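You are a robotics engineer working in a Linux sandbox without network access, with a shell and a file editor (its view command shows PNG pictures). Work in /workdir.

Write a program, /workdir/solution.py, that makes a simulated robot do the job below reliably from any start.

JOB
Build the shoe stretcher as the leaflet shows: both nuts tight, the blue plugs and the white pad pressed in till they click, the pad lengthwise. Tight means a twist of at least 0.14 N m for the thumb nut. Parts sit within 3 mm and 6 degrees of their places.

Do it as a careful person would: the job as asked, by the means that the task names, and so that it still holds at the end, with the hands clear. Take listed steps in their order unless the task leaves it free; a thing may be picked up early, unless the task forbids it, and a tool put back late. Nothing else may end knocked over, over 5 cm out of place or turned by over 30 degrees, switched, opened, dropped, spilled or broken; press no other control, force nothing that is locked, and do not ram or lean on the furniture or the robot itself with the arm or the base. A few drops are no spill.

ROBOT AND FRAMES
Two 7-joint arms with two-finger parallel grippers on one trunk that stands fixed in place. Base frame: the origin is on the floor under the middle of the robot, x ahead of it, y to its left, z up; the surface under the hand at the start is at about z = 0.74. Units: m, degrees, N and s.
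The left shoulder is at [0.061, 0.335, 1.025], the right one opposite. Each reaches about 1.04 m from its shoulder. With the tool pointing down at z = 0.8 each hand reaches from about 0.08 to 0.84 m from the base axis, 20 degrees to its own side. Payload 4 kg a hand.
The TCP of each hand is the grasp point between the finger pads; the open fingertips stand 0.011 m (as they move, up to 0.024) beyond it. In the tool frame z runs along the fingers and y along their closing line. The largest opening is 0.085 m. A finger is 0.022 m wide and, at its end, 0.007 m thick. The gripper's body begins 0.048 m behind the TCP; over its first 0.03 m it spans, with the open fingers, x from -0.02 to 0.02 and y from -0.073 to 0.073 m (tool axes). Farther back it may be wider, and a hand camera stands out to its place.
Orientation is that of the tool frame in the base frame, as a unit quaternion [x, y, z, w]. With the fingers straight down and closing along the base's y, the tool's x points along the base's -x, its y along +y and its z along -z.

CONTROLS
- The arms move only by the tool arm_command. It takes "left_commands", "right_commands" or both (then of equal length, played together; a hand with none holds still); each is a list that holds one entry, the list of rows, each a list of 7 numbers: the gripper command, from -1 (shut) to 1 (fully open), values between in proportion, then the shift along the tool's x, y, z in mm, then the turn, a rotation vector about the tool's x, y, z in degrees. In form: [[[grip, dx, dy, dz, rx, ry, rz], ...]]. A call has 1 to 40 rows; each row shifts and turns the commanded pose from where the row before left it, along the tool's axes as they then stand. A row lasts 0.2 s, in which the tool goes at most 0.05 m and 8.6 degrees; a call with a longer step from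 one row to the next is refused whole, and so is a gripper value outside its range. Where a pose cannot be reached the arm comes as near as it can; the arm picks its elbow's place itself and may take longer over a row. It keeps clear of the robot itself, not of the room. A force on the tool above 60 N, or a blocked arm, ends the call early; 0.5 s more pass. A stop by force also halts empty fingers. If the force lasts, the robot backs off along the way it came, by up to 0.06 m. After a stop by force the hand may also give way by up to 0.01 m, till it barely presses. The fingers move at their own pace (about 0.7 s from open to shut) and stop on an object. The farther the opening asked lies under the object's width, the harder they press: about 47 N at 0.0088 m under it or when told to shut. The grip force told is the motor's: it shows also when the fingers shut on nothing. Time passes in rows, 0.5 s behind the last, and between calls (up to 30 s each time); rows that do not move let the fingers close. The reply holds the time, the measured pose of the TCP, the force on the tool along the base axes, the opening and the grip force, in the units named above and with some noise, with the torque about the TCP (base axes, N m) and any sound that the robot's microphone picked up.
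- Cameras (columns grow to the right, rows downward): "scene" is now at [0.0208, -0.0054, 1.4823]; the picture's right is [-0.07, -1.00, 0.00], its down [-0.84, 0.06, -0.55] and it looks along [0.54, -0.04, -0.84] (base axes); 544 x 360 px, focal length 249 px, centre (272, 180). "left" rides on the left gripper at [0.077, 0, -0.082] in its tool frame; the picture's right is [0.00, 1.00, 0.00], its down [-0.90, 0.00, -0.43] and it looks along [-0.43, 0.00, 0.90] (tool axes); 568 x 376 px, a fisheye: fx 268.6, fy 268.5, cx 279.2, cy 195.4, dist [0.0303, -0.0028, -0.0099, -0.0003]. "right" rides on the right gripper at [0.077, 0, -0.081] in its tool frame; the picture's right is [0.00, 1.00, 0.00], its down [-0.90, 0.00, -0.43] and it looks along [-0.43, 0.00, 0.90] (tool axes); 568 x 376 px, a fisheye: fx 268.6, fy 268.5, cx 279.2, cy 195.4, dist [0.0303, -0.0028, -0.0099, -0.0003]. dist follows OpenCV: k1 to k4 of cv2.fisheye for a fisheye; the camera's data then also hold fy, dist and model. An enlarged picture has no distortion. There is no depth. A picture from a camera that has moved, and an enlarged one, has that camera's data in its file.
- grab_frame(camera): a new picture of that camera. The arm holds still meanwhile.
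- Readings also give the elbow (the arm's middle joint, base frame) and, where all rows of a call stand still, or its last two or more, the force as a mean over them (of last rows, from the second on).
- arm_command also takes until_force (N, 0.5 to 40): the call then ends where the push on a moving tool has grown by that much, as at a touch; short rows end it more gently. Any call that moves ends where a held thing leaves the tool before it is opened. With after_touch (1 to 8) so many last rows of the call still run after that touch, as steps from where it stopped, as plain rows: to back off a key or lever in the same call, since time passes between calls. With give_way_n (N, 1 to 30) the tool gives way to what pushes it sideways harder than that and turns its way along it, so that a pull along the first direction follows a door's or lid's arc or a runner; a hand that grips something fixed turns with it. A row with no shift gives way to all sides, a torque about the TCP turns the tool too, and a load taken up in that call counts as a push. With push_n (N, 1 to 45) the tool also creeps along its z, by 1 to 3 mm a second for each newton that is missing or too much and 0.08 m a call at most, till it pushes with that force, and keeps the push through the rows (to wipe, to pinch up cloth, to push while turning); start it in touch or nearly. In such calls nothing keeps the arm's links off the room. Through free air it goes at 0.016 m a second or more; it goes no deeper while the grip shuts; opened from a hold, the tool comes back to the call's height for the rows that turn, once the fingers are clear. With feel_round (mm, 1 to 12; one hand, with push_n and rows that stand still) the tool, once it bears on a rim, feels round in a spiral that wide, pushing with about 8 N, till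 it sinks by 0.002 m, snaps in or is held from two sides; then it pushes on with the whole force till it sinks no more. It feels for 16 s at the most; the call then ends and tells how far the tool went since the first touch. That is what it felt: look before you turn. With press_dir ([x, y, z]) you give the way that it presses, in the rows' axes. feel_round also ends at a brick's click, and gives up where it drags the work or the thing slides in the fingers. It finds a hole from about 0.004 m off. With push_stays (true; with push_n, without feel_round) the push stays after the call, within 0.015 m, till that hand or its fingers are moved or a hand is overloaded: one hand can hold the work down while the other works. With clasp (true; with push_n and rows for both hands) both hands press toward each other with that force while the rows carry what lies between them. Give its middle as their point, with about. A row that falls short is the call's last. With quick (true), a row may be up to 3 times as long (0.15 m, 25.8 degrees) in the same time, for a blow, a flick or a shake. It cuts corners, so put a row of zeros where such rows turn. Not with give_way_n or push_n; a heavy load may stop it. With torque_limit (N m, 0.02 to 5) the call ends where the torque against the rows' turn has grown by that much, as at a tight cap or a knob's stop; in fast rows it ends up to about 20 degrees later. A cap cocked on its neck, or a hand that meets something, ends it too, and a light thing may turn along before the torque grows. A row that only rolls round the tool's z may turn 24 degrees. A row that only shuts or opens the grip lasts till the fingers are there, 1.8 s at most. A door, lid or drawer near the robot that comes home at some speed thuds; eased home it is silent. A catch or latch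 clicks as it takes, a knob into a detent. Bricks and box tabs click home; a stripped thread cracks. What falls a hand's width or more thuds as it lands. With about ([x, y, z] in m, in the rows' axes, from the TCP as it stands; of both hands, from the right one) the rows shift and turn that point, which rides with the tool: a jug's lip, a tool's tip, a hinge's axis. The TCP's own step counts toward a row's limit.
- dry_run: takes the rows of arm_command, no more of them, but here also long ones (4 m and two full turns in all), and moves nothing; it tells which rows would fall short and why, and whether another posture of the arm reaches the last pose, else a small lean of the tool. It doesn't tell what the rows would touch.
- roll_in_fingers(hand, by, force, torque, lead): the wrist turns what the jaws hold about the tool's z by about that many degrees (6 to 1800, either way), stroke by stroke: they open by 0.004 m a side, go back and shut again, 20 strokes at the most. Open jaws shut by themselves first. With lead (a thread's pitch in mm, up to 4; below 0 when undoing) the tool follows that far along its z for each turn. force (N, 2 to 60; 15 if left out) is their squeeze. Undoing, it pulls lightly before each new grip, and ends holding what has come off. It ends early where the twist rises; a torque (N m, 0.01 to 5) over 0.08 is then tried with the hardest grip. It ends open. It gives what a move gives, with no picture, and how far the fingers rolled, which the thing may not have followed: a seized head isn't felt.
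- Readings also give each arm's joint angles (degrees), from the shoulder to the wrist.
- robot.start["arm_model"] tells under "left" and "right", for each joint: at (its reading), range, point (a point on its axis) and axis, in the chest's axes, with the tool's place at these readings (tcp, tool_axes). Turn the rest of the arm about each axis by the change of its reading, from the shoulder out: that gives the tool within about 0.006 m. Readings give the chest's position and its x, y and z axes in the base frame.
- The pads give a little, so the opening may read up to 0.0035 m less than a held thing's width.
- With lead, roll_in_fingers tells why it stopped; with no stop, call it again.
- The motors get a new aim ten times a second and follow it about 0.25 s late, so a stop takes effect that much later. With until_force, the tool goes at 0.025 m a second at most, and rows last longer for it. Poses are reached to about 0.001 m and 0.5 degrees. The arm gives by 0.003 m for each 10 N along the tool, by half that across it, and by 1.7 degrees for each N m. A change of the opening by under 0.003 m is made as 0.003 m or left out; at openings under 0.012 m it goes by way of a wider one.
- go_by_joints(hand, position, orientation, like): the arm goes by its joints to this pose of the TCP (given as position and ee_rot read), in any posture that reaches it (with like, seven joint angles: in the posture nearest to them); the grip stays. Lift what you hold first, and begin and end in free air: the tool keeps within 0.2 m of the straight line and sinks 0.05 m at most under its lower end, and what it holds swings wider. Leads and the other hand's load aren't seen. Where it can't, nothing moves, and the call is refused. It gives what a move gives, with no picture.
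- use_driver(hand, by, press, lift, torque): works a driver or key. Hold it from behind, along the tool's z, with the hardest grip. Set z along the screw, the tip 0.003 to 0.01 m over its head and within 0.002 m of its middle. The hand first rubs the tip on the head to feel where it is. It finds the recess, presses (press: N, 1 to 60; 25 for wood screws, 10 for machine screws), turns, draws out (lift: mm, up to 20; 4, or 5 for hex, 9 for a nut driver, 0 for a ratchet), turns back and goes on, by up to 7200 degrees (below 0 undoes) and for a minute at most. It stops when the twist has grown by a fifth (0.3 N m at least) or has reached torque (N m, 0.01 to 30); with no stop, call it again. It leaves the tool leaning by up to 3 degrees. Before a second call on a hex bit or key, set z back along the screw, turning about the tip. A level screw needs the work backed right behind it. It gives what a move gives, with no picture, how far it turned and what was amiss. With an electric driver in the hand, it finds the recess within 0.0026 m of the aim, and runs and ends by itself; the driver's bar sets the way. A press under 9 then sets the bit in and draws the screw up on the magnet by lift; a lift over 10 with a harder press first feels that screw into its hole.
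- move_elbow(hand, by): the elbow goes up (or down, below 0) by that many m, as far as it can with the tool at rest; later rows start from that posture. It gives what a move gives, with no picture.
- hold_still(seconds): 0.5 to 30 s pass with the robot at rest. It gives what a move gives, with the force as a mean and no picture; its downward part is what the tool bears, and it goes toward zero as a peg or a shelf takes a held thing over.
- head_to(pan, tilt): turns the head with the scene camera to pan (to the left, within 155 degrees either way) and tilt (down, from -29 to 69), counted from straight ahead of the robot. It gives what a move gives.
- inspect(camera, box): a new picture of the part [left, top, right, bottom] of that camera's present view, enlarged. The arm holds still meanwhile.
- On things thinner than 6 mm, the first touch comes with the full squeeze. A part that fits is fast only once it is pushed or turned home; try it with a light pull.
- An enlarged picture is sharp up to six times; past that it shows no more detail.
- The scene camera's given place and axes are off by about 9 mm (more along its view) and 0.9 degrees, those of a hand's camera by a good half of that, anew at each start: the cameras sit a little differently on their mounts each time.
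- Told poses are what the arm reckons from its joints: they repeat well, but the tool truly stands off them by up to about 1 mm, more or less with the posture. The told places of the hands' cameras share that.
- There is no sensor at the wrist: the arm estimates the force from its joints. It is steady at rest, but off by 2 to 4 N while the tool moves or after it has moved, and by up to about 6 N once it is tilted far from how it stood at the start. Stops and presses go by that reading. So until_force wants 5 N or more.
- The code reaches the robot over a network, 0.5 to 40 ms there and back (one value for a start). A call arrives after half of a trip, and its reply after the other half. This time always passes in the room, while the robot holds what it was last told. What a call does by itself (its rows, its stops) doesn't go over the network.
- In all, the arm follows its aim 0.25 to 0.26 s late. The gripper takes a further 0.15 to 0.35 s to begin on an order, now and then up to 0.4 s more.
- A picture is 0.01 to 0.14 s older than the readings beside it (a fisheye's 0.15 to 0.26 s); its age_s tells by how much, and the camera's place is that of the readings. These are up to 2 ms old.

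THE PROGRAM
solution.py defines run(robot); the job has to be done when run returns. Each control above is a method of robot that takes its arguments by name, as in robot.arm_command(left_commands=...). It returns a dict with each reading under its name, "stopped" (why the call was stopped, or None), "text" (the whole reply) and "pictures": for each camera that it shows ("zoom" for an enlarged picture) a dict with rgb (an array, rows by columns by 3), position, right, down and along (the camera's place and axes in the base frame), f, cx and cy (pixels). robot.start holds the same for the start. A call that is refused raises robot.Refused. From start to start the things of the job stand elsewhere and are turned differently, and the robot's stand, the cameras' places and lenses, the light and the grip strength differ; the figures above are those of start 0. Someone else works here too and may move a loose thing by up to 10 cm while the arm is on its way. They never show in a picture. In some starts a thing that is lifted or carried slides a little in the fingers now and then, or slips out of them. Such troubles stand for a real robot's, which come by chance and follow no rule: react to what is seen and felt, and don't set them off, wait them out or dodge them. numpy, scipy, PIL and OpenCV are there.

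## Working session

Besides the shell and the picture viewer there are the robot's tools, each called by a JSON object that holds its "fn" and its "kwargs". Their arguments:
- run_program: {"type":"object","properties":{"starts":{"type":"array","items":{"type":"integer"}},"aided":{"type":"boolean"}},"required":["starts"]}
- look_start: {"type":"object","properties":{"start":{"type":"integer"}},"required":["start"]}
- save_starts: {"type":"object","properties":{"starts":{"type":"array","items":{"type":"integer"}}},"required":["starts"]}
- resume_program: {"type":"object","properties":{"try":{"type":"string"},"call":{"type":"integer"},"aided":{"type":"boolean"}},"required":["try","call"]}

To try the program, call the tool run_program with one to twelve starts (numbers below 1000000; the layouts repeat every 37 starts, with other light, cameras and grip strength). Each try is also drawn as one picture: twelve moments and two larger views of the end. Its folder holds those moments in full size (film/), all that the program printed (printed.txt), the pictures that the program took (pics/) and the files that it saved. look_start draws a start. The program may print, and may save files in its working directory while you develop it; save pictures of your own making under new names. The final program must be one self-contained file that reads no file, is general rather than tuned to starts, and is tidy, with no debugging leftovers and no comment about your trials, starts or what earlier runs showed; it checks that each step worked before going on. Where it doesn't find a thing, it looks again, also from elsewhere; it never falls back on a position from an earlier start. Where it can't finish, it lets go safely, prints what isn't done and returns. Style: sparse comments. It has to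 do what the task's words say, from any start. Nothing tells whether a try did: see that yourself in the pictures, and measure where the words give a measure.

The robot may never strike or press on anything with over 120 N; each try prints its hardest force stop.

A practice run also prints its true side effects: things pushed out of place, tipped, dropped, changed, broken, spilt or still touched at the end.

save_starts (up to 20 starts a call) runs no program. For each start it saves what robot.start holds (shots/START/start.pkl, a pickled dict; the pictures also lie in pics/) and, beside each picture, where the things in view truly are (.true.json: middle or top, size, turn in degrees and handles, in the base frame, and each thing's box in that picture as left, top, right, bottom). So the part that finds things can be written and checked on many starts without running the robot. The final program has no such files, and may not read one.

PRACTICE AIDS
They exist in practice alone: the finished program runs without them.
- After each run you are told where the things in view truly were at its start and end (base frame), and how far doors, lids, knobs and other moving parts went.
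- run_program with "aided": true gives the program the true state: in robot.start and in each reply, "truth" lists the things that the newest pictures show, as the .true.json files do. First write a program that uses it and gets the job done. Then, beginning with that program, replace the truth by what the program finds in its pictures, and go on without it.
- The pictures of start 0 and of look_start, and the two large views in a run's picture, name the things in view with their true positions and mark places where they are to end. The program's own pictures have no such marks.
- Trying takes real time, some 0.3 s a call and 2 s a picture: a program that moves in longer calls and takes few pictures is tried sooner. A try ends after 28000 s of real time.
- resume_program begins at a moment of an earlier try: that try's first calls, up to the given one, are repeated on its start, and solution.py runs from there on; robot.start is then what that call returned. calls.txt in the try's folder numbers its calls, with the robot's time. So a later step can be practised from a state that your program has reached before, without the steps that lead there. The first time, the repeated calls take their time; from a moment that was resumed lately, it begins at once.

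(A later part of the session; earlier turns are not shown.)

```bash
cd /workdir && cat src/d_shapes.py src/e_world.py
```

```text
# ---------------------------------------------------------------- shapes

def ray_span(planes, eye, points):
    """Where the rays from eye (0) to points (1) enter and leave a convex body."""
    rate = (points - eye) @ planes[:, :3].T
    with np.errstate(divide="ignore", invalid="ignore"):
        t = -(planes[:, :3] @ eye + planes[:, 3]) / rate
    return np.where(rate < 0, t, 0).max(1), np.where(rate >= 0, t, np.inf).min(1)


def behind_boxes(boxes, eye, points):
    t = (boxes[:, :, None] - eye) / (points - eye + 1e-9)
    enter, leave = t.min(1).max(2), t.max(1).min(2)
    return ((enter < leave) & (enter < 1) & (leave > 0)).any(0)


class Solid:
    """A convex body. With a tone, its silhouette is looked for in pictures."""

    def __init__(self, points, tone=None):
        hull = ConvexHull(points)
        self.tone, self.corners, self.faces = tone, hull.points[hull.vertices], hull.points[hull.simplices]
        self.planes = np.unique(hull.equations.round(4), axis=0)
        folds = [(i, j, np.delete(hull.simplices[i], k)) for i, row in enumerate(hull.neighbors) for k, j in enumerate(row)
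                 if i < j and not np.allclose(hull.equations[i], hull.equations[j], atol=1e-4)]
        self.sides = np.array([hull.equations[[i, j]] for i, j, _ in folds])
        self.ends = np.array([hull.points[ends] for _, _, ends in folds])

    def rim(self, eye, spacing):
        facing = self.sides @ np.append(eye, 1) > 0
        on_rim = facing[:, 0] != facing[:, 1]
        ends, outward = self.ends[on_rim], unit(self.sides[on_rim, :, :3].sum(1))
        run = ends[:, 1] - ends[:, 0]
        across = np.cross(run, unit(ends[:, 0] - eye))
        seen = np.append(0, np.cumsum(np.linalg.norm(across, axis=1) + 1e-6))
        place = np.interp(np.arange(spacing / 2, seen[-1], spacing), seen, np.arange(len(seen)))
        k = place.astype(int)
        outward = unit(across) * np.sign((across * outward).sum(1))[:, None]
        return np.stack([ends[k, 0] + run[k] * (place - k)[:, None], unit(run[k]), outward[k]], 1)

    def surface(self, spacing):
        points = []
        for a, b, c in self.faces:
            n = int(max(np.linalg.norm(b - a), np.linalg.norm(c - a)) / spacing) + 1
            u, v = np.nonzero(np.add.outer(np.arange(n + 1), np.arange(n + 1)) <= n)
            points.append(a + np.outer(u / n, b - a) + np.outer(v / n, c - a))
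        points = np.concatenate([self.corners, *points])
        return points[np.unique((points / spacing).round(), axis=0, return_index=True)[1]]


def circle(radius, count):
    a = np.arange(count) * 2 * np.pi / count
    return radius * np.column_stack([np.cos(a), np.sin(a)])


def block(x, y, z, tone=None):
    return Solid(grid(x, y, z), tone)


def loft(outline, levels, tone=None, T=np.eye(4)):
    """A solid from an outline scaled at each level (height, x scale, y scale)."""
    return Solid(apply(T, [(x * sx, y * sy, z) for z, sx, sy in levels for x, y in outline]), tone)


def lathe(profile, tone=None, T=np.eye(4), sides=20):
    return loft(circle(1, sides), [(z, r, r) for z, r in profile], tone, T)


def round_mark(tone, centre, radius, count=20, facing=1, hollow=False):
    out = np.column_stack([circle(1, count), np.zeros(count)])
    return tone, np.stack([centre + radius * out, np.cross(Z, out), -out if hollow else out], 1), Z * facing


def path_mark(tone, corners, z, spacing):
    """Edges along a counterclockwise path on an upward face."""
    lines = []
    for a, b in itertools.pairwise(np.array([(x, y, z) for x, y in corners], float)):
        along, count = unit(b - a), int(np.linalg.norm(b - a) / spacing) + 2
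        lines.append(line_edge(a + 2 * along, b - 2 * along, np.cross(along, Z), count))
    return tone, np.concatenate(lines), Z


class Shape:
    """`rests` are the faces it can lie on, from the usual to the most awkward; `spins` are the turns about z that leave it the same."""

    def __init__(self, name, colour, solids, marks=(), rests=(-Z,), spacing=3.0, spins=(0,), anchor=None):
        self.name, self.colour, self.solids, self.marks, self.spacing, self.spins = name, colour, solids, marks, spacing, spins
        self.corners = np.concatenate([solid.corners for solid in solids])
        self.centre = (self.corners.min(0) + self.corners.max(0)) / 2
        self.anchor = self.centre if anchor is None else np.array(anchor)
        self.radius = np.linalg.norm(self.corners - self.centre, axis=1).max()
        self.small = self.radius < 40
        self.cloud = np.concatenate([solid.surface(3 if self.radius < 200 else 12) for solid in solids])
        self.rests = [self.lying_on(unit(down)) for down in rests]

    def lying_on(self, down):
        T = (turn(X, 180) if down[2] > 0.999 else swing(down, -Z)) @ shift(*-self.anchor)
        return shift(0, 0, -apply(T, self.corners)[:, 2].min()) @ T

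    def edges(self, eye, plain=False):
        """What can be seen from eye, in the shape's frame, as (tone, samples); `plain` edges suit any background."""
        edge_on = self.small and abs(unit(eye)[2]) < 0.6
        found = [(solid.tone or "pale", solid.rim(eye, self.spacing), solid) for solid in self.solids if solid.tone or plain or edge_on]
        found += [(tone, edges, None) for tone, edges, facing in self.marks if unit(eye - edges[0, 0]) @ facing > 0.25]
        groups = {}
        for tone, edges, owner in found:
            for solid in self.solids:
                if solid is not owner and len(self.solids) > 1:
                    enter, leave = ray_span(solid.planes, eye, edges[:, 0] + 0.7 * edges[:, 2])
                    edges = edges[(enter > leave) | ((enter > 0.995) & (owner is None))]
            groups.setdefault("edge" if plain else tone, []).append(edges)
        return [(tone, np.concatenate(edges)) for tone, edges in groups.items()]


ROUND = tuple(range(0, 360, 30))
STUD_X, STUD_Y, STUD_TOP, THREAD, DECK = 65.0, 24.0, 62.0, 11.0, 4.0
SOCKETS = {1: ((66.0, 6.0), (104.0, -2.0)), -1: ((64.0, -3.0), (108.0, 3.0))}


def make_bar():
    tops = [(x, y * side, z) for x, y, z in ((STUD_X, STUD_Y, STUD_TOP), (105, 24, 17), (-75, 14, 28)) for side in (1, -1)]
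    pins = [lathe([(DECK, 3), (z - 1.5, 3), (z, 2)], T=shift(x, y), sides=10) for x, y, z in tops]
    forks = [block((x - 4, x + 4), (-7.5, 7.5), (DECK, 24)) for x in (-129, 93)]
    return Shape("stretcher bar", "any", [block((-135, 51), (-20, 20), (0, DECK)), block((51, 135), (-34, 34), (0, DECK))] + pins + forks,
                 [path_mark("warm", [(51.2, -21), (51.2, -33.8), (134.8, -33.8), (134.8, 33.8), (51.2, 33.8), (51.2, 21)], 3.8, 3),
                  path_mark("warm", [(50, 19.8), (-134.8, 19.8)], 3.8, 5), path_mark("warm", [(-134.8, -19.8), (50, -19.8)], 3.8, 5),
                  path_mark("warm", [(-134.8, 19.8), (-134.8, -19.8)], 3.8, 2), *(round_mark("edge", top, 2, 14) for top in tops)])


def make_spindle():
    T = turn(Y, 90)
    solids = [lathe([(-175.5, 8), (-169.5, 11), (-125.5, 11), (-119.5, 8)], "red", T),
              lathe([(-107.5, 7), (-102.5, 7)], "warm", T), lathe([(-119.5, 4), (140.5, 4)], None, T, 10),
              lathe([(140.5, 6.4), (144, 6.4), (175.5, 2.7)], "warm", T)]
    shape = Shape("stretcher spindle", "red", solids, rests=[(0.026, 0, -1)], spacing=2, anchor=(-147.5, 0, 0))
    shape.rests.insert(0, shift(147.5, 0, 20))
    return shape


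def make_toe(name, side):
    outline = [(0, 0), (0, 30), (40, 36.8), (72, 39), (98, 37), (123, 32), (143, 24), (156, 12), (160, 0)]
    levels = [(0, 0.985, 0.935), (5, 1, 1), (19, 0.99, 1), (28, 0.953, 0.955), (34, 0.89, 0.85)]
    marks = [round_mark("dark", [0, 0, 34], 3.4, 30), *(round_mark("dark", [x, 0, 0], 3.4, 12, -1) for x in (0, 40))]
    for x, y in SOCKETS[side]:
        marks += [round_mark("dark", [x, y, 34], 6.5), round_mark("dark", [x, y, 34], 2.9, 12)]
    return Shape(name, "wood", [loft([(x, y * side) for x, y in outline], levels, "warm", shift(-14, -16 * side))], marks,
                 rests=[-Z, -Y * side, Z, *grid((0.073, -0.069), [side], (0, 0.23))], spacing=5)


def make_heel():
    outline = [(x, y * side) for x, y in ((29, 27), (-9.5, 28), (-23.5, 22), (-29, 12)) for side in (1, -1)]
    levels = [(z, s, s) for z, s in ((0, 0.95), (5, 1), (30, 1), (40, 0.93), (46, 0.8))]
    marks = [round_mark("dark", [0, y, z], 3.6, 24, facing) for y in (14, -14) for z, facing in ((46, 1), (0, -1))]
    return Shape("heel block", "wood", [loft(outline, levels, "warm", shift(-2.5))], marks,
                 rests=[-Z, X, -X, (0.026, 1, 0), (0.026, -1, 0), Z])


def make_spacer():
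    marks = [round_mark(tone, [0, 0, z], r, count, facing) for z, facing in ((8, 1), (0, -1))
             for tone, r, count in (("pale", 8, 36), ("dark", 3.5, 18))]
    return Shape("spacer ring", "any", [lathe([(0, 8), (8, 8)], sides=24)], marks, [-Z, X], spacing=1.5, spins=ROUND)


def make_nut():
    marks = [round_mark("pale", [0, 0, 12], 10.75, 36), round_mark("dark", [0, 0, 12], 3.3, 24),
             round_mark("pale", [0, 0, 4], 10.75, 36, -1), round_mark("dark", [0, 0, 0], 3.3, 24, -1)]
    return Shape("thumb nut", "any", [lathe([(4, 10.75), (12, 10.75)], sides=24), lathe([(0, 7), (4, 7)])], marks,
                 [-Z, X, Z], spacing=1.5, spins=ROUND)


def make_pad():
    quarter = ((17, 0), (16.3, 4.2), (14, 7.4), (11.3, 8.9), (7.8, 9.5))
    outline = [(x * sx, y * sy) for x, y in quarter for sx in (1, -1) for sy in (1, -1)]
    levels = [(z, s, s) for z, s in ((0, 1), (8, 1), (12, 0.87), (14.5, 0.6))]
    return Shape("instep pad", "any", [loft(outline, levels, "pale"), lathe(STEM, "pale")],
                 rests=[Z, Y, (0, 9, -8.1)], spacing=1.5, spins=(0, 180))


STEM = [(-9, 1.4), (-7, 2.5), (0, 2.5)]
BAR, SPINDLE, HEEL, SPACER, NUT, PAD = make_bar(), make_spindle(), make_heel(), make_spacer(), make_nut(), make_pad()
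TOES = LEFT_TOE, RIGHT_TOE = make_toe("left toe half", 1), make_toe("right toe half", -1)
PLATE = Shape("link plate", "black", [block((-10.9, 10.9), (-34.9, 34.9), (0, 4.8), "dark")], spacing=2.5, spins=(0, 180))
PLUG = Shape("pressure plug", "blue", [lathe([(0, 8), (8, 8), (11.3, 6.2), (13, 3)], "blue"), lathe(STEM, "blue")],
             rests=[X, (9, 0, -6.6), Z], spacing=1.2, spins=ROUND)
RACK = Shape("rack", "wood", [block((-88, 88), (-19.5, 19.5), (0, 22), "warm")], spacing=6, spins=(0, 180))
CRADLE = Shape("cradle", "wood", [block((-16, 16), y, (0, 10), "warm") for y in ((-15, -9), (9, 15))], spacing=2, spins=(0, 180))
REST = Shape("spindle rest", "wood", [block((x - 8, x + 8), (-18, 18), (0, 21)) for x in (-93, 111)] + [block((-93, 111), (-7, 7), (0, 4))])
LEAFLET = Shape("leaflet", "any", [Solid([(x, y, z) for x, z in ((0, 0), (96, 265), (193, 0)) for y in (-210, 210)])],
                [("pale", np.concatenate([line_edge((0, -205, 0), (0, 205, 0), -X, 40)]
                                         + [line_edge((2, y, 5), (33, y, 90), Y * y / 210, 12) for y in (-210, 210)]), unit([-1, 0, 1]))])


class Thing:
    """`seat` is its pose in the bar's frame once it is part of the stretcher; it is `fast` once snapped in or screwed down."""

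    def __init__(self, shape, pose):
        self.shape, self.pose = shape, pose
        self.seat, self.fast = None, False

    @property
    def centre(self):
        return apply(self.pose, self.shape.centre)

    @property
    def cloud(self):
        return apply(self.pose, self.shape.cloud)

    @property
    def corners(self):
        return apply(self.pose, self.shape.corners)

    def hides(self, eye, points):
        if not (np.linalg.norm(np.cross(unit(points - eye), self.centre - eye), axis=1) < self.shape.radius).any():
            return False
        back = inv(self.pose)
        spans = [ray_span(solid.planes, apply(back, eye), apply(back, points)) for solid in self.shape.solids]
        return np.any([(enter < leave) & (enter < 1) for enter, leave in spans], 0)


def outline_of(shape, screens=(), plain=False):
    """The outline of a shape as far as the fingers and the things in `screens` leave it visible."""
    def outline(view, T):
        back, boxes = inv(view.tool), gripper_boxes(view.width)[:FINGER_BOXES + 2]
        groups = []
        for tone, edges in shape.edges(apply(inv(T), view.eye), plain):
            points = apply(T, edges[:, 0] + edges[:, 2])
            hidden = behind_boxes(boxes, apply(back, view.eye), apply(back, points))
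            for thing in screens:
                hidden |= thing.hides(view.eye, points)
            groups.append((tone, edges[~hidden]))
        return groups
    return outline


# ---------------------------------------------------------------- what lies where

KIT = {SPINDLE: 1, BAR: 1, RACK: 1, LEFT_TOE: 1, RIGHT_TOE: 1, HEEL: 1, PLATE: 1, CRADLE: 1, PAD: 1, NUT: 2, SPACER: 2, PLUG: 3}
FIXTURES = (RACK, CRADLE, REST, LEAFLET)
LYING, PROPPED = (15, 15, 0.1, 0.02, 0.02, 15), (15, 15, 5, 5, 5, 15)


def colour_masks(view):
    warm, blue, red, light = (view.tone(name, 1) for name in ("warm", "blue", "red", "light"))
    cool = warm < np.percentile(warm, 45)
    warm, blue, red, light = (tone - np.median(tone[cool]) for tone in (warm, blue, red, light))
    return {"table": (abs(warm) < 0.1) & (abs(red) < 0.08), "any": warm > 0.11, "wood": warm > 0.4, "red": red > 0.6,
            "black": (warm > 0.08) & (light < -0.25), "blue": blue > 0.3}


def cover(view, bodies, margin=1):
    """The pixels covered by convex bodies, each given by its corners."""
    mask = np.zeros(view.rgb.shape[:2], np.uint8)
    for corners in bodies:
        if ((corners - view.eye) @ view.camera[:3, 2]).max() > 0:
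            cv2.fillConvexPoly(mask, cv2.convexHull(view.project(corners).round().astype(np.int32)), 1)
    return cv2.dilate(mask, np.ones((2 * margin + 1,) * 2)) > 0


def silhouette(shape, T, view):
    """The pixels that a shape's main solids cover, and their area were the picture boundless."""
    bodies = [apply(T, solid.corners) for solid in shape.solids[:2]]
    return cover(view, bodies, 0), sum(ConvexHull(view.project(corners)).volume for corners in bodies)


def blobs(mask):
    count, labels = cv2.connectedComponents(cv2.morphologyEx(mask.astype(np.uint8), cv2.MORPH_OPEN, np.ones((3, 3))))
    sizes = np.bincount(labels.ravel())
    return [np.argwhere(labels == k)[:, ::-1] for k in range(1, count) if sizes[k] > 40]


def in_sight(shape, T, view, screens=()):
    """The part of a shape's outline that this view can show."""
    shown = sum(view.holds(view.project(apply(T, edges[:, 0]))).sum() for _, edges in outline_of(shape, screens)(view, T))
    return shown / max(sum(len(edges) for _, edges in shape.edges(apply(inv(T), view.eye))), 1)


def outline_of_work(parts, screens=()):
    """The joint outline of fitted parts, in the bar's frame."""
    def outline(view, T):
        posed = [Thing(part.shape, T @ part.seat) for part in parts]
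        return [(tone, edges @ part.seat[:3, :3].T + np.outer(X, part.seat[:3, 3])) for part, thing in zip(parts, posed)
                for tone, edges in outline_of(part.shape, [*screens, *(set(posed) - {thing})], part.shape.small)(view, thing.pose)]
    return outline


def turned(T, centre, axis, angles):
    return [nudged(T, np.append([0, 0, 0], axis * degrees), centre) for degrees in angles]


def best_fit(outline, views, poses, offsets, blur, slack, tries=3, pivot=None):
    """Sweep each pose over the offsets, then refine the most promising."""
    scores = np.array([sweep(outline, views, T, offsets, blur) for T in poses])
    starts = [shift(*offsets[scores[k].argmax()]) @ poses[k] for k in np.argsort(-scores.max(1))[:tries]]
    reaches = 2.5 * blur, 1.5 * blur, blur, 0.7, 0.5
    return max((refine(outline, views, T, slack, reaches, pivot) for T in starts), key=lambda fit: fit[1])


def lay(outline, shape, rest, views, spots):
    """The best fit of a shape that lies on the table in this way, with its anchor over one of the spots."""
    lever = np.linalg.norm(shape.corners - shape.anchor, axis=1).max()
    blur = np.clip(lever / 12, 1.5, 4)
    middle = spots.mean(0)
    offsets = np.unique(((spots - middle) / blur).round(), axis=0) * blur
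    span = 360 / len(shape.spins) if abs(rest[2, 2]) > 0.9 else 360
    poses = [shift(*middle[:2], TABLE) @ turn(Z, yaw) @ rest for yaw in np.arange(0, span, np.degrees(2 * blur / lever))]
    return best_fit(outline, views, poses, offsets[np.argsort(np.linalg.norm(offsets, axis=1))[:500]], blur, LYING)


def settle(outline, shape, T, view, views):
    """Fit a thing flat on the table, or on top of something, or tilted, where that is clearly better."""
    anchor = apply(T, shape.anchor)
    ray = view.eye - anchor
    views = [other for other in views if other is view or in_sight(shape, T, other) > 0.5]
    raised = best_fit(outline, views, [T], np.outer(np.arange(0, 56, 2), ray / ray[2]), 2, (15, 15, 5, 0.02, 0.02, 15))
    fits = [(*refine(outline, views, T, LYING), 0), (*raised, 0.15 if raised[0][2, 3] > T[2, 3] + 3 else 1)]
    if fits[0][1] < 0.8 and (len(views) == 1 or not shape.small):
        along = unit(T[:3, 0] * [1, 1, 0] + 0.01 * X)
        for U, axis in itertools.product((T, raised[0]), (along, np.cross(Z, along) / 2)):
            pivot = apply(U, shape.anchor)
            fits += [(*refine(outline, views, start, PROPPED, (6, 4, 3, 2, 1, 0.7), pivot), 0.2) for start in turned(U, pivot, axis, (-14, 14))]
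    return max(((U, share - doubt) for U, share, doubt in fits if apply(U, shape.corners)[:, 2].min() > TABLE - 3 or not doubt),
               key=lambda fit: fit[1])


class World:
    def __init__(self):
        self.things, self.last_seen = [], []
        self.table = None

    def all(self, shape):
        return [thing for thing in self.things if thing.shape is shape]

    def others(self, *left_out):
        return [thing for thing in self.things if thing not in left_out]

    def missing(self):
        return [shape for shape, count in KIT.items() if len(self.all(shape)) < count]

    def loose(self, shape):
        return [thing for thing in self.all(shape) if thing.seat is None]

    @property
    def work(self):
        """The bar and the parts fitted to it."""
        return [thing for thing in self.things if thing.seat is not None]

    def on_seat(self, seat):
        return next((thing for thing in self.things if thing.seat is seat), None)

    def forget(self, thing):
        self.last_seen.append(np.append(thing.centre[:2], TABLE))
        if thing in self.things and thing.seat is None:
            self.things.remove(thing)

    def put_work(self, T):
        for thing in self.work:
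            thing.pose = T @ thing.seat

    def inside_table(self, points):
        return -(points[..., :2] @ self.table.equations[:, :2].T + self.table.equations[:, 2]).max(-1)

    def find_table(self, views):
        patches = [view.on_plane(max(found, key=len)[::7], TABLE)[:, :2]
                   for view in views if (found := blobs(ndimage.binary_erosion(colour_masks(view)["table"], iterations=2)))]
        self.table = ConvexHull(np.concatenate(patches))

    def find_leaflet(self, views):
        poses = [shift(850, 0, TABLE) @ turn(Z, yaw) for yaw in range(-42, 43, 3)]
        offsets = grid(range(-160, 200, 8), range(-400, 400, 12), [0])
        T, share = best_fit(outline_of(LEAFLET), [view for view in views if view.eye[0] > 600], poses, offsets, 6, LYING)
        if share > 0.5:
            self.things.append(Thing(LEAFLET, T))

    def unexplained(self, shape, view):
        """The pixels in which a new thing of this shape could show, and those of them that have its colour."""
        top = np.array([(*self.table.points[k], TABLE) for k in self.table.vertices])
        bodies = [apply(thing.pose, solid.corners) for thing in self.things for solid in thing.shape.solids
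                  if shape.colour in ("any", "wood") or thing.shape in (shape, LEAFLET)]
        bodies += [apply(view.tool, grid(*box.T)) for box in gripper_boxes(view.width)[:FINGER_BOXES]]
        room = cover(view, [top], 0) & ~cover(view, bodies, 2)
        return room, room & colour_masks(view)[shape.colour]

    def patches(self, shape, views):
        """Unexplained patches of about the shape's size, the likeliest first, each from two views at most."""
        found = []
        for view in views:
            for pixels in blobs(self.unexplained(shape, view)[1]):
                place = view.on_plane(pixels.mean(0), TABLE + 10) - 10 * Z
                ratio = len(pixels) / silhouette(shape, shift(*place) @ shape.rests[0], view)[1]
                if 0.3 < ratio < 8:
                    found.append((abs(np.log(ratio / 1.15)) + angle(view.eye - place, Z) / 100, place, view, pixels))
        kept = []
        for _, place, view, pixels in sorted(found, key=lambda patch: patch[0]):
            if sum(np.linalg.norm(place - other[0]) < 20 for other in kept) < 2:
                kept.append((place, view, pixels))
        return kept[:10]

    def explain(self, shape, rest, view, pixels, views):
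        """The pose in which a shape lying in this way fits a patch best, how well, and how well in all views."""
        spots = view.on_plane(pixels, TABLE + apply(rest, shape.anchor)[2])
        T, share = lay(outline_of(shape), shape, rest, views if shape is SPINDLE else [view], spots)
        if share < 0.3 or in_sight(shape, T, view) < 0.6:
            return T, 0.0, 0.0
        T, agreement = settle(outline_of(shape, self.things), shape, T, view, views)
        room, mask = self.unexplained(shape, view)
        seen, share = refine(outline_of(shape, self.things), [view], T, LYING, (3, 3))
        inside, area = silhouette(shape, seen, view)
        around = ndimage.binary_dilation(inside, iterations=5) & ~ndimage.binary_dilation(inside, iterations=2)
        fill = (inside & mask).sum() / max((inside & room).sum(), 0.5 * area) - 0.7 * (around & mask).sum() / max(around.sum(), 1)
        return T, fill * share, agreement

    def discover(self, views, tumbled):
        """Look for the things that are not known: the clear cases only, or in all ways that they can lie."""
        for shape in self.missing():
            fits = (self.explain(shape, rest, view, pixels, views) + (rest is shape.rests[0],)
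                    for _, view, pixels in self.patches(shape, views) for rest in shape.rests[:None if tumbled else 1])
            for T, score, _, _ in sorted(fits, key=lambda fit: -fit[1] - 0.7 * fit[2] - 0.1 * fit[3]) if tumbled else fits:
                apart = all(np.linalg.norm(apply(T, shape.centre) - thing.centre) > 12 for thing in self.things)
                if apart and score > (0.5 if tumbled else 0.75):
                    self.add(shape, T)
                if shape not in self.missing():
                    break

    def add(self, shape, T):
        self.things.append(Thing(shape, T))
        if shape is SPINDLE and abs(T[2, 3] - TABLE - 20) < 3 and not self.all(REST):
            self.things.append(Thing(REST, T @ shift(0, 0, -20)))

    def confirm(self, thing, views, close=False):
        """Measure a loose thing near where it is thought to lie, from close by in all ways that it can lie; forget it if it is gone."""
        shape, outline = thing.shape, outline_of(thing.shape, self.others(thing))
        lying = min(shape.rests, key=lambda rest: angle(rest[2, :3], thing.pose[2, :3]) + abs(TABLE + rest[2, 3] - thing.pose[2, 3]))
        T, centre = thing.pose, thing.centre
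        if angle(lying[2, :3], T[2, :3]) < 12 and abs(TABLE + apply(lying, shape.centre)[2] - centre[2]) < 2.5:
            T = nudged(T, np.append([0, 0, 0], rotvec(swing(T[:3, :3] @ lying[2, :3], Z))), centre)
            T[2, 3] = TABLE + lying[2, 3]
        nearby = grid(range(-7, 8), range(-7, 8), [0]) * 1.5
        yaws = [0] if shape.spins is ROUND and abs(T[2, 2]) > 0.9 else np.arange(-3, 4) * min(100 / shape.radius, 10)
        T, share = best_fit(outline, views, turned(T, centre, Z, yaws), nearby, 1.2, LYING, 2, centre)
        dbg('  as thought',round(share,2))
        for rest in shape.rests if close and share < 0.92 else ():
            spot = views[0].on_plane(views[0].project(apply(thing.pose, shape.anchor)), TABLE + apply(rest, shape.anchor)[2])
            U, other = settle(outline, shape, lay(outline, shape, rest, views, spot + nearby)[0], views[0], views)
            if other > share + 0.04 and in_sight(shape, U, views[0]) > 0.5:
                T, share = U, other
        dbg('confirm',thing.shape.name,views[0].n,delta(thing.pose,T,centre),round(share,2))
        if share > 0.55:
            thing.pose = T
        else:
            self.forget(thing)
        return share > 0.55

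    def find_work(self, views):
        """Find the stretcher again after it may have been moved."""
        bar, spread = self.all(BAR)[0], range(-120, 121, 4)
        T, share = best_fit(outline_of_work(self.work, self.others(*self.work)), views, turned(bar.pose, bar.centre, Z, range(-45, 46, 3)),
                            grid(spread, spread, [0]), 3, LYING)
        dbg('find_work',views[0].n,delta(bar.pose,T),round(share,2))
        if share > 0.45:
            self.put_work(T)
        return share > 0.45

    def update(self, views):
        if self.work and (seen := [view for view in views if in_sight(BAR, self.all(BAR)[0].pose, view) > 0.6]):
            self.find_work(seen)
        for thing in self.others(*self.work):
            seen = [view for view in views if in_sight(thing.shape, thing.pose, view, self.others(thing)) > 0.7]
            if seen and thing.shape not in FIXTURES:
                self.confirm(thing, seen)
        self.discover(views, tumbled=True)
```

```bash
cd /workdir && cat src/f_hand.py src/g_plan.py
```

```text
# ---------------------------------------------------------------- moving a hand

def lean_and_yaw(hand, T, roll):
    """Split an orientation into a lean from straight down and a yaw, unwound to suit wrist roll angle `roll`."""
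    lean = swing(-Z, T[:3, 2])
    yaw = heading((inv(lean) @ T)[:3, 0])
    expected = heading(T[:3, 3] - WRIST * T[:3, 2] - shoulder(hand)) - SIDE[hand] * roll
    return rotvec(lean), expected + wrap(yaw - expected)


def between(A, B, step_mm, step_deg):
    far, turned = gap(A, B)
    count = int(max(far / step_mm, turned / step_deg)) + 1
    spin = rotvec(inv(A) @ B)
    return [shift(*(B[:3, 3] - A[:3, 3]) * t) @ A @ turn(spin, t) for t in np.arange(1, count + 1) / count]


class Hand:
    def __init__(self, robot, name):
        self.robot, self.name, self.reply = robot, name, robot.start
        self.opening, self.load, self.hold, self.snapped = OPEN, None, None, False
        self.home, self.bias = pointing_down([520, 440 * SIDE[name], TABLE + 210], 0), np.zeros(2)
        picture = robot.start["pictures"][name]
        self.lens = picture["f"], np.array([picture["cx"], picture["cy"]]), np.array(np.shape(picture["rgb"])[1::-1])
        camera = self.told_camera(picture)
        tool = camera @ inv(CAMERA_AXES)
        tool[:3, 3] = self.reading("position") * 1000
        self.told_mount = self.mount = inv(tool) @ camera

    @staticmethod
    def told_camera(picture):
        along = unit(picture["along"])
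        return frame(np.array(picture["position"]) * 1000, unit(np.cross(along, picture["right"])), along)

    def reading(self, what):
        return np.array(self.reply[f"{self.name}_{what}"], float)

    @property
    def pose(self):
        T = shift(*self.reading("position") * 1000)
        T[:3, :3] = Rotation.from_quat(self.reading("ee_rot")).as_matrix()
        return T

    @property
    def level(self):
        return self.pose[2, 3]

    @property
    def width(self):
        return float(self.reading("width")) * 1000

    def call(self, control, **arguments):
        """Use a control, keeping track of the load; returns why the arm stopped, or None."""
        self.reply = getattr(self.robot, control)(**arguments)
        stopped = self.reply["stopped"]
        self.snapped |= any(line.startswith("heard") and "snap" in line for line in self.reply["text"].splitlines())
        heard(self,control)
        if self.load:
            self.load.pose = self.pose @ self.hold
            if "left the tool" in (stopped or "") or self.width < max(self.opening + 0.7, 1.5):
                lost, self.load = self.load, None
                raise Trouble(f"the {lost.shape.name} slipped out of the fingers", lost)
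        return stopped

    def follow(self, poses, settle=0, **options):
        """Play the poses as rows, then `settle` rows that stand still."""
        grip = float(np.clip(self.opening / 42.5 - 1, -1, 1))
        steps = [inv(A) @ B for A, B in itertools.pairwise([self.pose, *poses])] + [np.eye(4)] * settle
        rows = [[grip, *S[:3, 3].round(5).tolist(), *rotvec(S).round(5).tolist()] for S in steps]
        for first in range(0, len(rows), 40):
            if stopped := self.call("arm_command", **{f"{self.name}_commands": [rows[first:first + 40]]}, **options):
                return stopped
        return None

    def move(self, goal, step=30.0, settle=0, **options):
        return self.follow(between(self.pose, goal, step, 8.0), settle, **options)

    def close_in(self, goal):
        """Go to goal along the tool in short moves, which average out the arm's play."""
        for count, back in enumerate((6, 4, 2, 0), 1):
            T = goal @ shift(0, 0, -back)
            self.move(T @ shift(*(inv(T) @ self.pose)[:2, 3] * (1 - 1 / count)), 8, 1)

    def rise(self, by, step=15.0, settle=0, **options):
        return self.move(shift(0, 0, by) @ self.pose, step, settle, **options)

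    def spiral(self, radius, turns, depth):
        """Sink in shrinking circles, which draws a pin that has play in a hole to its middle."""
        count = 10 * turns
        left = 1 - np.arange(1, count + 1) / count
        self.follow([shift(*spot * part, depth * (part - 1)) @ self.pose for spot, part in zip(np.tile(circle(radius, 10), (turns, 1)), left)])

    def feel_for_hole(self):
        """Press lightly and go round in growing circles; tells whether the load sank."""
        level = self.level
        for radius, press in ((0.7, 1.3), (1.1, 0.2), (1.5, 0), (1.9, 0), (2.4, 0)):
            ring, T = circle(radius, 10), shift(0, 0, -press) @ self.pose
            self.follow([shift(x, y) @ T for x, y in (*ring, *ring[:2])] + turned(T, self.load.pose[:3, 3], Z * radius, (1, 1, -1, -1, 0)))
            dbg('   feel',radius,round(self.pose[2,3]-level,1),self.reading('force'))
            if self.level < level - 0.9:
                return True
        return False

    def lower(self, level):
        """Lower the load past rims and shoulders; tells whether the tool got down to this level."""
        for _ in range(4):
            self.rise(level - 1.5 - self.level, 2.5, 1, until_force=7)
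            dbg('  lowered',round(self.pose[2,3]-level,1),self.reading('force'),sounds(self))
            if self.level < level + 1.8 or not self.feel_for_hole():
                break
        return self.level < level + 1.8

    def press(self, *forces):
        """Push with each force in turn till something snaps; tells whether it did."""
        for force in forces:
            if not self.snapped:
                self.follow([], 7, push_n=force)
                dbg('  press',force,round(self.level,1),self.reading('force'),sounds(self))
        return self.snapped

    def set_opening(self, opening, settle=1):
        self.opening = opening
        self.follow([], settle)

    def grasp(self, thing, aim, hold, width):
        hold = shift(*(inv(self.pose) @ aim)[:3, 3] * [1, 0, 1]) @ hold
        self.set_opening(max(width - 9, 0), 2)
        if abs(self.width - width) > 3.5 or self.width < 1.5:
            raise Trouble(f"the fingers missed the {thing.shape.name}", thing)
        self.load, self.hold = thing, hold

    def release(self, room):
        self.load = None
        self.set_opening(min(self.width + room, OPEN), 2)

    def repose(self, goal):
        self.call("go_by_joints", hand=self.name, position=(goal[:3, 3] / 1000).tolist(),
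                  orientation=Rotation.from_matrix(goal[:3, :3]).as_quat().tolist(), like=best_posture(self.name, goal).tolist())

    def roll(self, by, torque):
        stopped = self.call("roll_in_fingers", hand=self.name, by=by, torque=torque, lead=float(np.sign(by)))
        self.opening = self.width
        return stopped

    def arc(self, start, goal, step=35.0):
        """Poses from start to goal that turn the way the wrist joint allows, and lean only near the end that needs it."""
        lean0, yaw0 = lean_and_yaw(self.name, start, self.reading("joint angles")[6])
        lean1, yaw1 = lean_and_yaw(self.name, goal, best_posture(self.name, goal)[6])
        lead = np.clip((np.linalg.norm(lean1) - np.linalg.norm(lean0)) / 80, -1, 1)
        count = int(max(gap(start, goal)[0] * (1 + abs(lead)) / step, (np.linalg.norm(lean1 - lean0) + abs(yaw1 - yaw0)) / 8)) + 1
        return [shift(*(start + (goal - start) * t * (1 + lead * (1 - t)))[:3, 3]) @ turn(lean0 * (1 - t) + lean1 * t)
                @ pointing_down([0, 0, 0], yaw0 * (1 - t) + yaw1 * t) for t in np.arange(1, count + 1) / count]

    def shoot(self, target, radius):
        """An enlarged picture of the ball of this radius around target."""
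        f, middle, size = self.lens
        c = apply(inv(self.pose @ self.mount), target)
        centre = middle + f * np.radians(angle(c, Z)) * unit(c[:2])
        half = max(f * np.arctan(radius / np.linalg.norm(c)), 30)
        centre = np.clip(centre, np.minimum(half, size / 2), np.maximum(size - half, size / 2))
        box = [int(v) for v in (*np.maximum(centre - half, 0), *np.minimum(centre + half, size))]
        picture = self.robot.inspect(camera=self.name, box=box)["pictures"]["zoom"]
        tool = self.told_camera(picture) @ inv(self.told_mount)
        return View(picture, tool @ self.mount, tool, OPEN if self.width > 84 else self.width)

    def shoot_ahead(self, target, radius):
        """The same with the target and the view in the tool's frame."""
        view = self.shoot(apply(self.pose, target), radius)
        view.camera, view.tool = self.mount, np.eye(4)
        return view

    def find_mount(self):
        """Measure where the camera truly sits from how it sees the fingers."""
        self.set_opening(OPEN, 2)
        views = [self.shoot_ahead([0, y, -6], 27) for y in (-46, 46)]
        self.set_opening(30, 3)
        views.append(self.shoot_ahead([0, 0, 4], 36))
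        self.set_opening(OPEN)
        offsets = grid(range(-14, 15, 2), range(-14, 15, 2), range(-27, 28, 3)) @ self.mount[:3, :3].T
        ranked = offsets[np.argsort(-sweep(finger_outline, views, np.eye(4), offsets, 0.8))[:6]]
        T, share = max((refine(finger_outline, views, shift(*offset), (9, 9, 9, 2, 2, 2), (2, 1, 0.6, 0.3, 0.3))
                        for offset in ranked), key=lambda fit: fit[1])
        if share > 0.7:
            self.mount = inv(T) @ self.mount
        return share > 0.7


# ---------------------------------------------------------------- planning

# A grip, in the part's frame: the point between the pads, the closing line, the width, and how far the tips reach past the point.
Grip = collections.namedtuple("Grip", "point axis width depth")
Grasp = collections.namedtuple("Grasp", "cost hand thing pose hold width use")
Step = collections.namedtuple("Step", "shape seat entry")

# The grip by which a part is fitted, from above.
FITTING_GRIP = {BAR: Grip((STUD_X, 0, 42), Y, 54, 20), SPINDLE: Grip((-25, 0, 0), Y, 8, 8), HEEL: Grip((2, 0, 27), Y, 55.7, 10),
                LEFT_TOE: Grip((58, 3.5, 17), Y, 39, 6), RIGHT_TOE: Grip((58, -3.5, 17), Y, 39, 6),
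                SPACER: Grip((0, 0, 6.5), Y, 16, 5.5), PLATE: Grip((0, 0, 4.3), X, 22, 3.7), NUT: Grip((0, 0, 9), Y, 21.5, 7),
                PLUG: Grip((0, 0, 6), Y, 16, 4.5), PAD: Grip((0, 0, 6), Y, 19, 3.7)}

# A part that lies the wrong way up is turned over by passing it from one of these grips to the other hand.
GIVING_GRIPS = {PLUG: [Grip((0, 0, -12), Y, 5, 10.5)], PAD: [Grip((0, 0, -12), axis, 5, 10.5) for axis in (X, Y)],
                NUT: [Grip((0, 0, -8), Y, 14, 11.3)],
                **{toe: [Grip((x, 1.8 * side, 17), axis, width, 6) for x in (10, 106) for axis, width in ((Y, 35.5), (Z, 34))]
                   for toe, side in zip(TOES, (1, -1))}}
TAKING_GRIP = FITTING_GRIP | {NUT: FITTING_GRIP[NUT]._replace(depth=3.5)}

# These serve only to carry a part to a better place.
SPARE_GRIPS = {SPINDLE: [Grip((x, 0, 0), Y, 8, 6) for x in (-55, 10, 45)], HEEL: [Grip((-2.5, 0, 22), X, 58, 6), Grip((0, 0, 23), Z, 46, 5)],
               PLATE: [Grip((0, 0, 4.3), Y, 70, 3.7)], PLUG: [Grip((0, 0, 4), Y, 16, 6), Grip((0, 0, 2), Z, 22, 6)],
               PAD: [Grip((0, 0, 4), X, 34, 5), Grip((0, 0, 4), Y, 19, 5)], SPACER: [Grip((0, 0, 4), Z, 8, 5)], NUT: [Grip((0, 0, 6), Z, 12, 5)]}
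PUSH_FITS = PLUG, PAD

# The leaflet's steps: where each part sits on the bar, and how far above that it first meets its pins.
TOE_SEATS = {side: shift(STUD_X, STUD_Y * side, DECK) for side in (1, -1)}
STEPS = ([Step(SPINDLE, shift(-15.5, 0, 15), 14), Step(HEEL, shift(-75, 0, DECK), 24)]
         + [Step(shape, TOE_SEATS[side], STUD_TOP - DECK) for shape, side in zip(TOES, (1, -1))]
         + [Step(SPACER, shift(STUD_X, STUD_Y * side, 38), 24) for side in (1, -1)] + [Step(PLATE, shift(STUD_X, 0, 46), 16)]
         + [Step(NUT, shift(STUD_X, STUD_Y * side, 51), 11) for side in (1, -1)]
         + [Step(shape, TOE_SEATS[side] @ shift(*SOCKETS[side][k], 34), 9)
            for shape, side, k in ((PLUG, 1, 0), (PLUG, 1, 1), (PLUG, -1, 1), (PAD, -1, 0))])
FOOTPRINT = np.concatenate([grid(range(-190, 50, 30), (-25, 25), [0]), grid(range(50, 211, 32), (-45, 0, 45), [0])])

# Where a hand can keep the work from turning: the place on the bar, the way outward, and the opening.
STEADYING_PLACES = (((-72, 0, 28), -1, 61), ((192, 0, 20), 1, 76))

BOX_MARGINS = np.array([0] * 6 + [3] * 6 + [4, 8, 8, 12, 12])


def box_gaps(T, width, points):
    """How far the points stay from each box of a hand at pose T."""
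    boxes, points = gripper_boxes(width), apply(inv(T), points)
    points = points[(abs(points - [30, 0, -150]) < [125, 130, 230]).all(1)]
    outside = np.maximum(np.maximum(boxes[:, None, 0] - points, points - boxes[:, None, 1]), 0)
    return np.sqrt(np.square(outside).sum(2).min(1, initial=50.0 ** 2))


def hand_cloud(T, width):
    return apply(T, np.concatenate([grid(*(np.linspace(a, b, int((b - a) / (5 if high[2] > -40 else 12)) + 2) for a, b in zip(low, high)))
                                    for low, high in gripper_boxes(width)]))


class Obstacles:
    def __init__(self, world, left_out=(), extra=()):
        self.world = world
        self.points = np.concatenate([np.zeros((1, 3)), *(thing.cloud for thing in world.others(*left_out)), *extra])

    def tree(self):
        return cKDTree(self.points)

    def clearance(self, hand, T, width):
        """How far a hand keeps from the things, the table and the wall along the table's right edge."""
        corners = apply(T, np.array([grid(*box.T) for box in gripper_boxes(width)]))
        gaps = box_gaps(T, width, self.points)
        gaps[2:] = np.minimum(gaps[2:], 3 * (corners[2:, :, 2].min(1) - TABLE - BOX_MARGINS[2:] / 2))
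        outermost = min(corners[..., 1].min() + 20, outer_elbow(T) - 20 if hand.name == "right" else 0)
        return min((gaps - BOX_MARGINS).min(), outermost - self.world.table.min_bound[1])

    def load_clearance(self, shape, T):
        points = apply(T, shape.cloud[::3])
        return min(self.tree.query(points, distance_upper_bound=50)[0].min(), 1.5 * (points[:, 2].min() - TABLE))


def floor_room(world, left_out):
    """A function that tells how far points on the table are from all things and from where the stretcher will stand."""
    points = [thing.cloud for thing in world.others(*left_out)]
    points += [apply(bar.pose, FOOTPRINT) for bar in world.all(BAR) if bar.seat is not None]
    tree = cKDTree(np.unique((np.concatenate(points)[:, :2] / 5).round(), axis=0) * 5)
    return lambda spots: np.minimum(tree.query(spots[..., :2])[0], world.inside_table(spots) - 45)


def tool_on(grip, down, aside=0.0, depth=None):
    """The tool's pose in the part's frame for a grip made along `down`."""
    return frame(grip.point, grip.axis, down) @ shift(aside, 0, (depth or grip.depth) - fingertip(grip.width))


def fitting_hold(shape, grips=FITTING_GRIP):
    return inv(tool_on(grips[shape], -Z))


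def reach_down(grip, height, lean):
    """How far aside and how deep a leaning finger can cover a point at this height, or None."""
    sin, cos = abs(np.sin(np.radians(lean))), np.cos(np.radians(lean))
    for edge in (11, 8, 6, 4):
        depth = min(grip.depth, (height - edge * sin) / cos)
        if depth >= min(0.8 * grip.depth, 0.45 * edge):
            return -np.sign(lean) * (11 - edge), depth
    return None


def grasps(hands, thing):
    """All reachable grasps of a lying thing, each with its use: to fit it, to pass it on or only to carry it."""
    shape, floor, upright = thing.shape, max(thing.corners[:, 2].min(), TABLE - 0.5), thing.pose[2, 2] > 0.9
    grips = [(grip, "carry" if upright else "pass", (1, -1)) for grip in GIVING_GRIPS.get(shape, [])]
    grips += [(grip, "carry", (1, -1)) for grip in SPARE_GRIPS.get(shape, [])]
    if shape not in PUSH_FITS or upright:
        grips += [(FITTING_GRIP[shape], "fit" if upright else "carry", [1]), (FITTING_GRIP[shape], "carry", [-1] * (len(shape.spins) == 1))]
    for (grip, use, signs), spin in itertools.product(grips, shape.spins):
        pose = thing.pose @ turn(Z, spin)
        up, on_stem = pose[2, :3], grip.point[2] < 0
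        if abs(up @ grip.axis) > 0.5 or (spin and grip.axis[2]):
            continue
        leans = [0] if on_stem else (0, 10, -10, 20, -20, 30, -30, 40, -40, 48, -48)
        for sign, lean, tilt in itertools.product(signs, leans, (0, 5, -5, 10, -10, 15, -15)):
            drop = abs(np.sin(np.radians(tilt))) * (grip.width + 12) + abs(up @ grip.axis) * (grip.width / 2 + 14)
            if not (place := reach_down(grip, apply(pose, grip.point)[2] - floor - 0.7 - drop, lean)):
                continue
            down = apply(turn(grip.axis * sign, -lean), unit(grip.axis * (up @ grip.axis) - up))
            square = tool_on(grip._replace(axis=grip.axis * sign), down, *place)
            tool = turned(square, np.array(grip.point), square[:3, 0], [tilt])[0]
            # A tilted grasp stays tilted, unless the part is round about that axis.
            true = tilt == 0 or shape is SPINDLE or (on_stem and abs(up[2]) < 0.2 and shape is not PAD)
            T, hold = pose @ tool, inv(turn(Z, spin) @ (square if true else tool))
            for hand in hands:
                cost = max(strain(hand.name, T), strain(hand.name, shift(0, 0, 110) @ T)) + abs(lean) / 8 + abs(tilt) / 1.5
                if cost < np.inf:
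                    yield Grasp(cost, hand, thing, T, hold, grip.width, use if true and lean == 0 else "carry")


def approach_room(obstacles, grasp):
    """The best spare opening for a grasp, and what the tightness of the place costs."""
    for room, tightness in ((14, 0), (9, 2), (5, 6)):
        opening = min(grasp.width + room, OPEN)
        if min(obstacles.clearance(grasp.hand, grasp.pose @ shift(0, 0, -back), opening) - back / 15 for back in (0, 25, 50)) > room / 4:
            return room, tightness
    return 0, np.inf


def cheapest(options, extra_cost, limit=400):
    """The option with the least first item plus extra cost, which is only worked out where it can matter."""
    best, lowest = None, np.inf
    for option in sorted(options, key=lambda option: option[0])[:limit]:
        if option[0] >= lowest:
            break
        cost = option[0] + extra_cost(option)
        if cost < lowest:
            best, lowest = option, cost
    return best


def stretch(hand, points):
    """A rough cost for working with the tool pointing down over these points."""
    span = np.linalg.norm((points - shoulder(hand))[..., :2], axis=-1)
    return np.where((span < 695) & (span > 290), (np.maximum(span - 600, 0) / 60) ** 2, np.inf)


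def flat_poses(xs, ys, yaws):
    spins = np.array([turn(Z, yaw) for yaw in yaws])
    return (np.array([shift(*spot) for spot in grid(xs, ys, [TABLE])])[:, None] @ spins).reshape(-1, 4, 4)


def apply_all(poses, points):
    return np.einsum("nij,kj->nki", poses[:, :3, :3], points) + poses[:, None, :3, 3]


def building_sites(world, bar):
    """Poses for the bar with room for the whole stretcher in reach of both hands, the best first."""
    poses = np.concatenate([[bar.pose], flat_poses(range(330, 660, 15), range(-250, 251, 25), range(0, 360, 10))])
    room = floor_room(world, [bar])(apply_all(poses, FOOTPRINT)).min(1)
    cost = np.where(room > 8, (np.maximum(60 - room, 0) / 12) ** 2, np.inf)
    cost += np.linalg.norm(poses[:, :3, 3] - bar.centre, axis=1) / 300 - poses[:, :3, 0] @ bar.pose[:3, 0]
    cost += 12 * poses[:, 0, 0] ** 2
    cost[0] -= 4
    for step in STEPS:
        spots = apply_all(poses, [apply(step.seat, FITTING_GRIP[step.shape].point)])[:, 0]
        side = sum(thing.centre[1] for thing in world.all(step.shape)) * (-1 if step.shape in PUSH_FITS else 1)
        cost += np.minimum(*(stretch(hand, spots) + 4 * (side * SIDE[hand] < 0) for hand in HANDS))
    return [poses[k] for k in np.argsort(cost)[:12] if cost[k] < np.inf]


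def next_rest(shape, hold):
    """The most usual way of lying into which a hand that leans about its closing line can put a part: its rank and its spin."""
    options = [(rank, up @ hold[2, :3], spin) for rank, rest in enumerate(shape.rests) for spin in shape.spins
               for up in [(rest @ turn(Z, spin))[2, :3]] if abs(up @ hold[1, :3]) < 0.35 and (rank or shape is not SPINDLE)]
    return min((option for option in options if option[1] < -0.55), default=(None, 0, 0))[::2]


def resting_places(world, thing, hands, rest):
    """Free places for a part where one of these hands can take it from above, the best first."""
    poses = flat_poses(range(360, 700, 30), range(-510, 511, 30), range(0, 360, 30)) @ rest
    box = grid(*zip(thing.shape.corners.min(0), thing.shape.centre, thing.shape.corners.max(0)))
    room = floor_room(world, [thing])(apply_all(poses, box[::2])).min(1)
    centres = apply_all(poses, [thing.shape.centre])[:, 0]
    cost = np.where(room > 20, (np.maximum(65 - room, 0) / 15) ** 2, np.inf) + np.linalg.norm(centres - thing.centre, axis=1) / 150
    cost += np.maximum(world.table.min_bound[1] + 250 - centres[:, 1], 0) / 20
    # A part that is still to be turned over is best left with its top toward the robot.
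    cost += 3 * poses[:, 0, :3] @ thing.shape.rests[0][2, :3]
    cost += np.min([stretch(hand.name, centres) for hand in hands], 0) - np.einsum("nij,ij->n", poses[:, :3, :3], thing.pose[:3, :3]) / 10
    return [poses[k] for k in np.argsort(cost)[:100] if cost[k] < np.inf]


def first_place(hand, hold, width, places, obstacles):
    """The first of the places where this hand can let go, raised as far as leaning fingers need."""
    pads = np.concatenate([grid(*box.T) for box in gripper_boxes(width)[:2]])
    for place in places:
        place = shift(0, 0, max(TABLE + 0.5 - apply(place @ inv(hold), pads)[:, 2].min(), 0)) @ place
        T = place @ inv(hold)
        if T[2, 2] < -0.55 and max(strain(hand.name, T), strain(hand.name, shift(0, 0, 110) @ T)) < 8:
            if obstacles.clearance(hand, T, min(width + 14, OPEN)) > 4:
                return place
    return None


def steadying_pose(world, helpers, seat):
    """Which hand can stand astride an end of the work while the nut on this seat is turned, its pose and its opening."""
    bar, options = world.all(BAR)[0].pose, []
    for helper, (point, outward, opening), lean in itertools.product(helpers, STEADYING_PLACES, (20, 28, 36)):
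        T = bar @ frame(point, -Y * outward, apply(turn(Y, lean * outward), -Z)) @ shift(0, 0, 4 - fingertip(opening))
        crossing = -(T[1, 3] - (bar @ seat)[1, 3]) * SIDE[helper.name]
        cost = max(strain(helper.name, T), strain(helper.name, shift(0, 0, 70) @ T)) + crossing / 30 + abs(lean - 28) / 8
        if crossing < 30:
            options.append((cost + 6 * helpers.index(helper), helper, T, opening))
    obstacles = Obstacles(world, world.work)
    best = cheapest(options, lambda option: 0 if obstacles.clearance(*option[1:]) > 4 else np.inf)
    if not best:
        raise Trouble("the stretcher cannot be steadied")
    return best[1:]


def meeting(world, giver, taker):
    """Tool poses for passing the giver's load to the taker, and the part's turn about its axis in the taker's grip."""
    shape, side = giver.load.shape, SIDE[giver.name]
    middle = np.array([480, max(world.table.min_bound[1] + 770, 0), TABLE])
    spots = middle + grid(range(-60, 121, 30), range(-60, 91, 30), [0])
    room = np.minimum(floor_room(world, [giver.load])(spots), 90)
    spot = spots[np.argmax(room - np.linalg.norm(spots - middle, axis=1) / 4)]
    obstacles, options = Obstacles(world, [giver.load]), []
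    for spin in shape.spins:
        across = giver.hold @ turn(Z, spin) @ inv(fitting_hold(shape, TAKING_GRIP))
        gaps = box_gaps(across, TAKING_GRIP[shape].width + 12, hand_cloud(np.eye(4), giver.width)) - BOX_MARGINS
        if gaps[2:].min() < 2 or gaps[:2].min() < 0.5:
            continue
        for place, height, lean, bearing, roll in itertools.product((spot, middle), (90, 150), (0, 25, 45, 65, 90), (0, -25, 25), range(0, 360, 45)):
            T = turn(Z, bearing) @ turn(X, -side * lean) @ pointing_down([0, 0, 0], roll)
            T = shift(*place + height * Z - apply(T @ giver.hold, shape.centre)) @ T
            U = T @ across
            if U[2, 2] < 0.2 and U[1, 2] * side > 0.3 and min(T[2, 0], U[2, 0]) > -0.75:
                cost = strain(giver.name, T) + strain(taker.name, U) + height / 50 - 2 * U[2, 0] + 2 * (place is middle)
                options.append((cost + 2 * max(T[1, 2], U[1, 2]), T, U, spin))

    def unfit(option):
        poses = [(hand, T @ shift(0, 0, back)) for hand, T in zip((giver, taker), option[1:3]) for back in (0, -70)]
        free = obstacles.load_clearance(shape, option[1] @ giver.hold) > 25
        return 0 if free and all(strain(hand.name, T) < 12 and obstacles.clearance(hand, T, 60) > 15 for hand, T in poses) else np.inf

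    best = cheapest(options, unfit)
    if not best:
        raise Trouble(f"the {shape.name} cannot be passed on")
    return best[1:]


def route(hand, goal, obstacles):
    """Poses that take the hand and its load to goal, no higher than needed."""
    start, options = hand.pose, []
    width = max(hand.width, hand.opening)

    def clearance(T):
        room = obstacles.clearance(hand, T, width)
        return min(room, obstacles.load_clearance(hand.load.shape, T @ hand.hold)) if hand.load else room

    for pull, height in itertools.product((0, 90, 200), (65, 95, 125, 165, 230, 340)):
        ends = [shift(*unit((shoulder(hand.name) - T[:3, 3]) * [1, 0.3, 0]) * pull * (T[0, 3] > 600)) @ T for T in (start, goal)]
        A, B = (shift(0, 0, max(TABLE + height - T[2, 3], 0)) @ T for T in ends)
        if strain(hand.name, B) == np.inf:
            continue
        up, over, down = between(start, A, 30, 8), hand.arc(A, B), between(B, goal, 30, 8)
        awkward = np.mean([strain(hand.name, T) == np.inf for T in over])
        worst = min(clearance(T) + max(0, 16 - min(gap(T, start)[0], gap(T, goal)[0]) / 3) for T in over)
        worst = min([worst] + [clearance(T) + 14 for T in up + down])
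        options.append((min(worst - 15, 8 - 3 * awkward) if awkward else worst, up + [A] * (len(up) > 1) + over + [B] * (len(down) > 1) + down))
        if options[-1][0] > 16:
            break
    worst, poses = max(options, key=lambda option: option[0], default=(0, None))
    if worst < 5:
        raise Trouble(f"the {hand.name} hand has no free way")
    return poses
```

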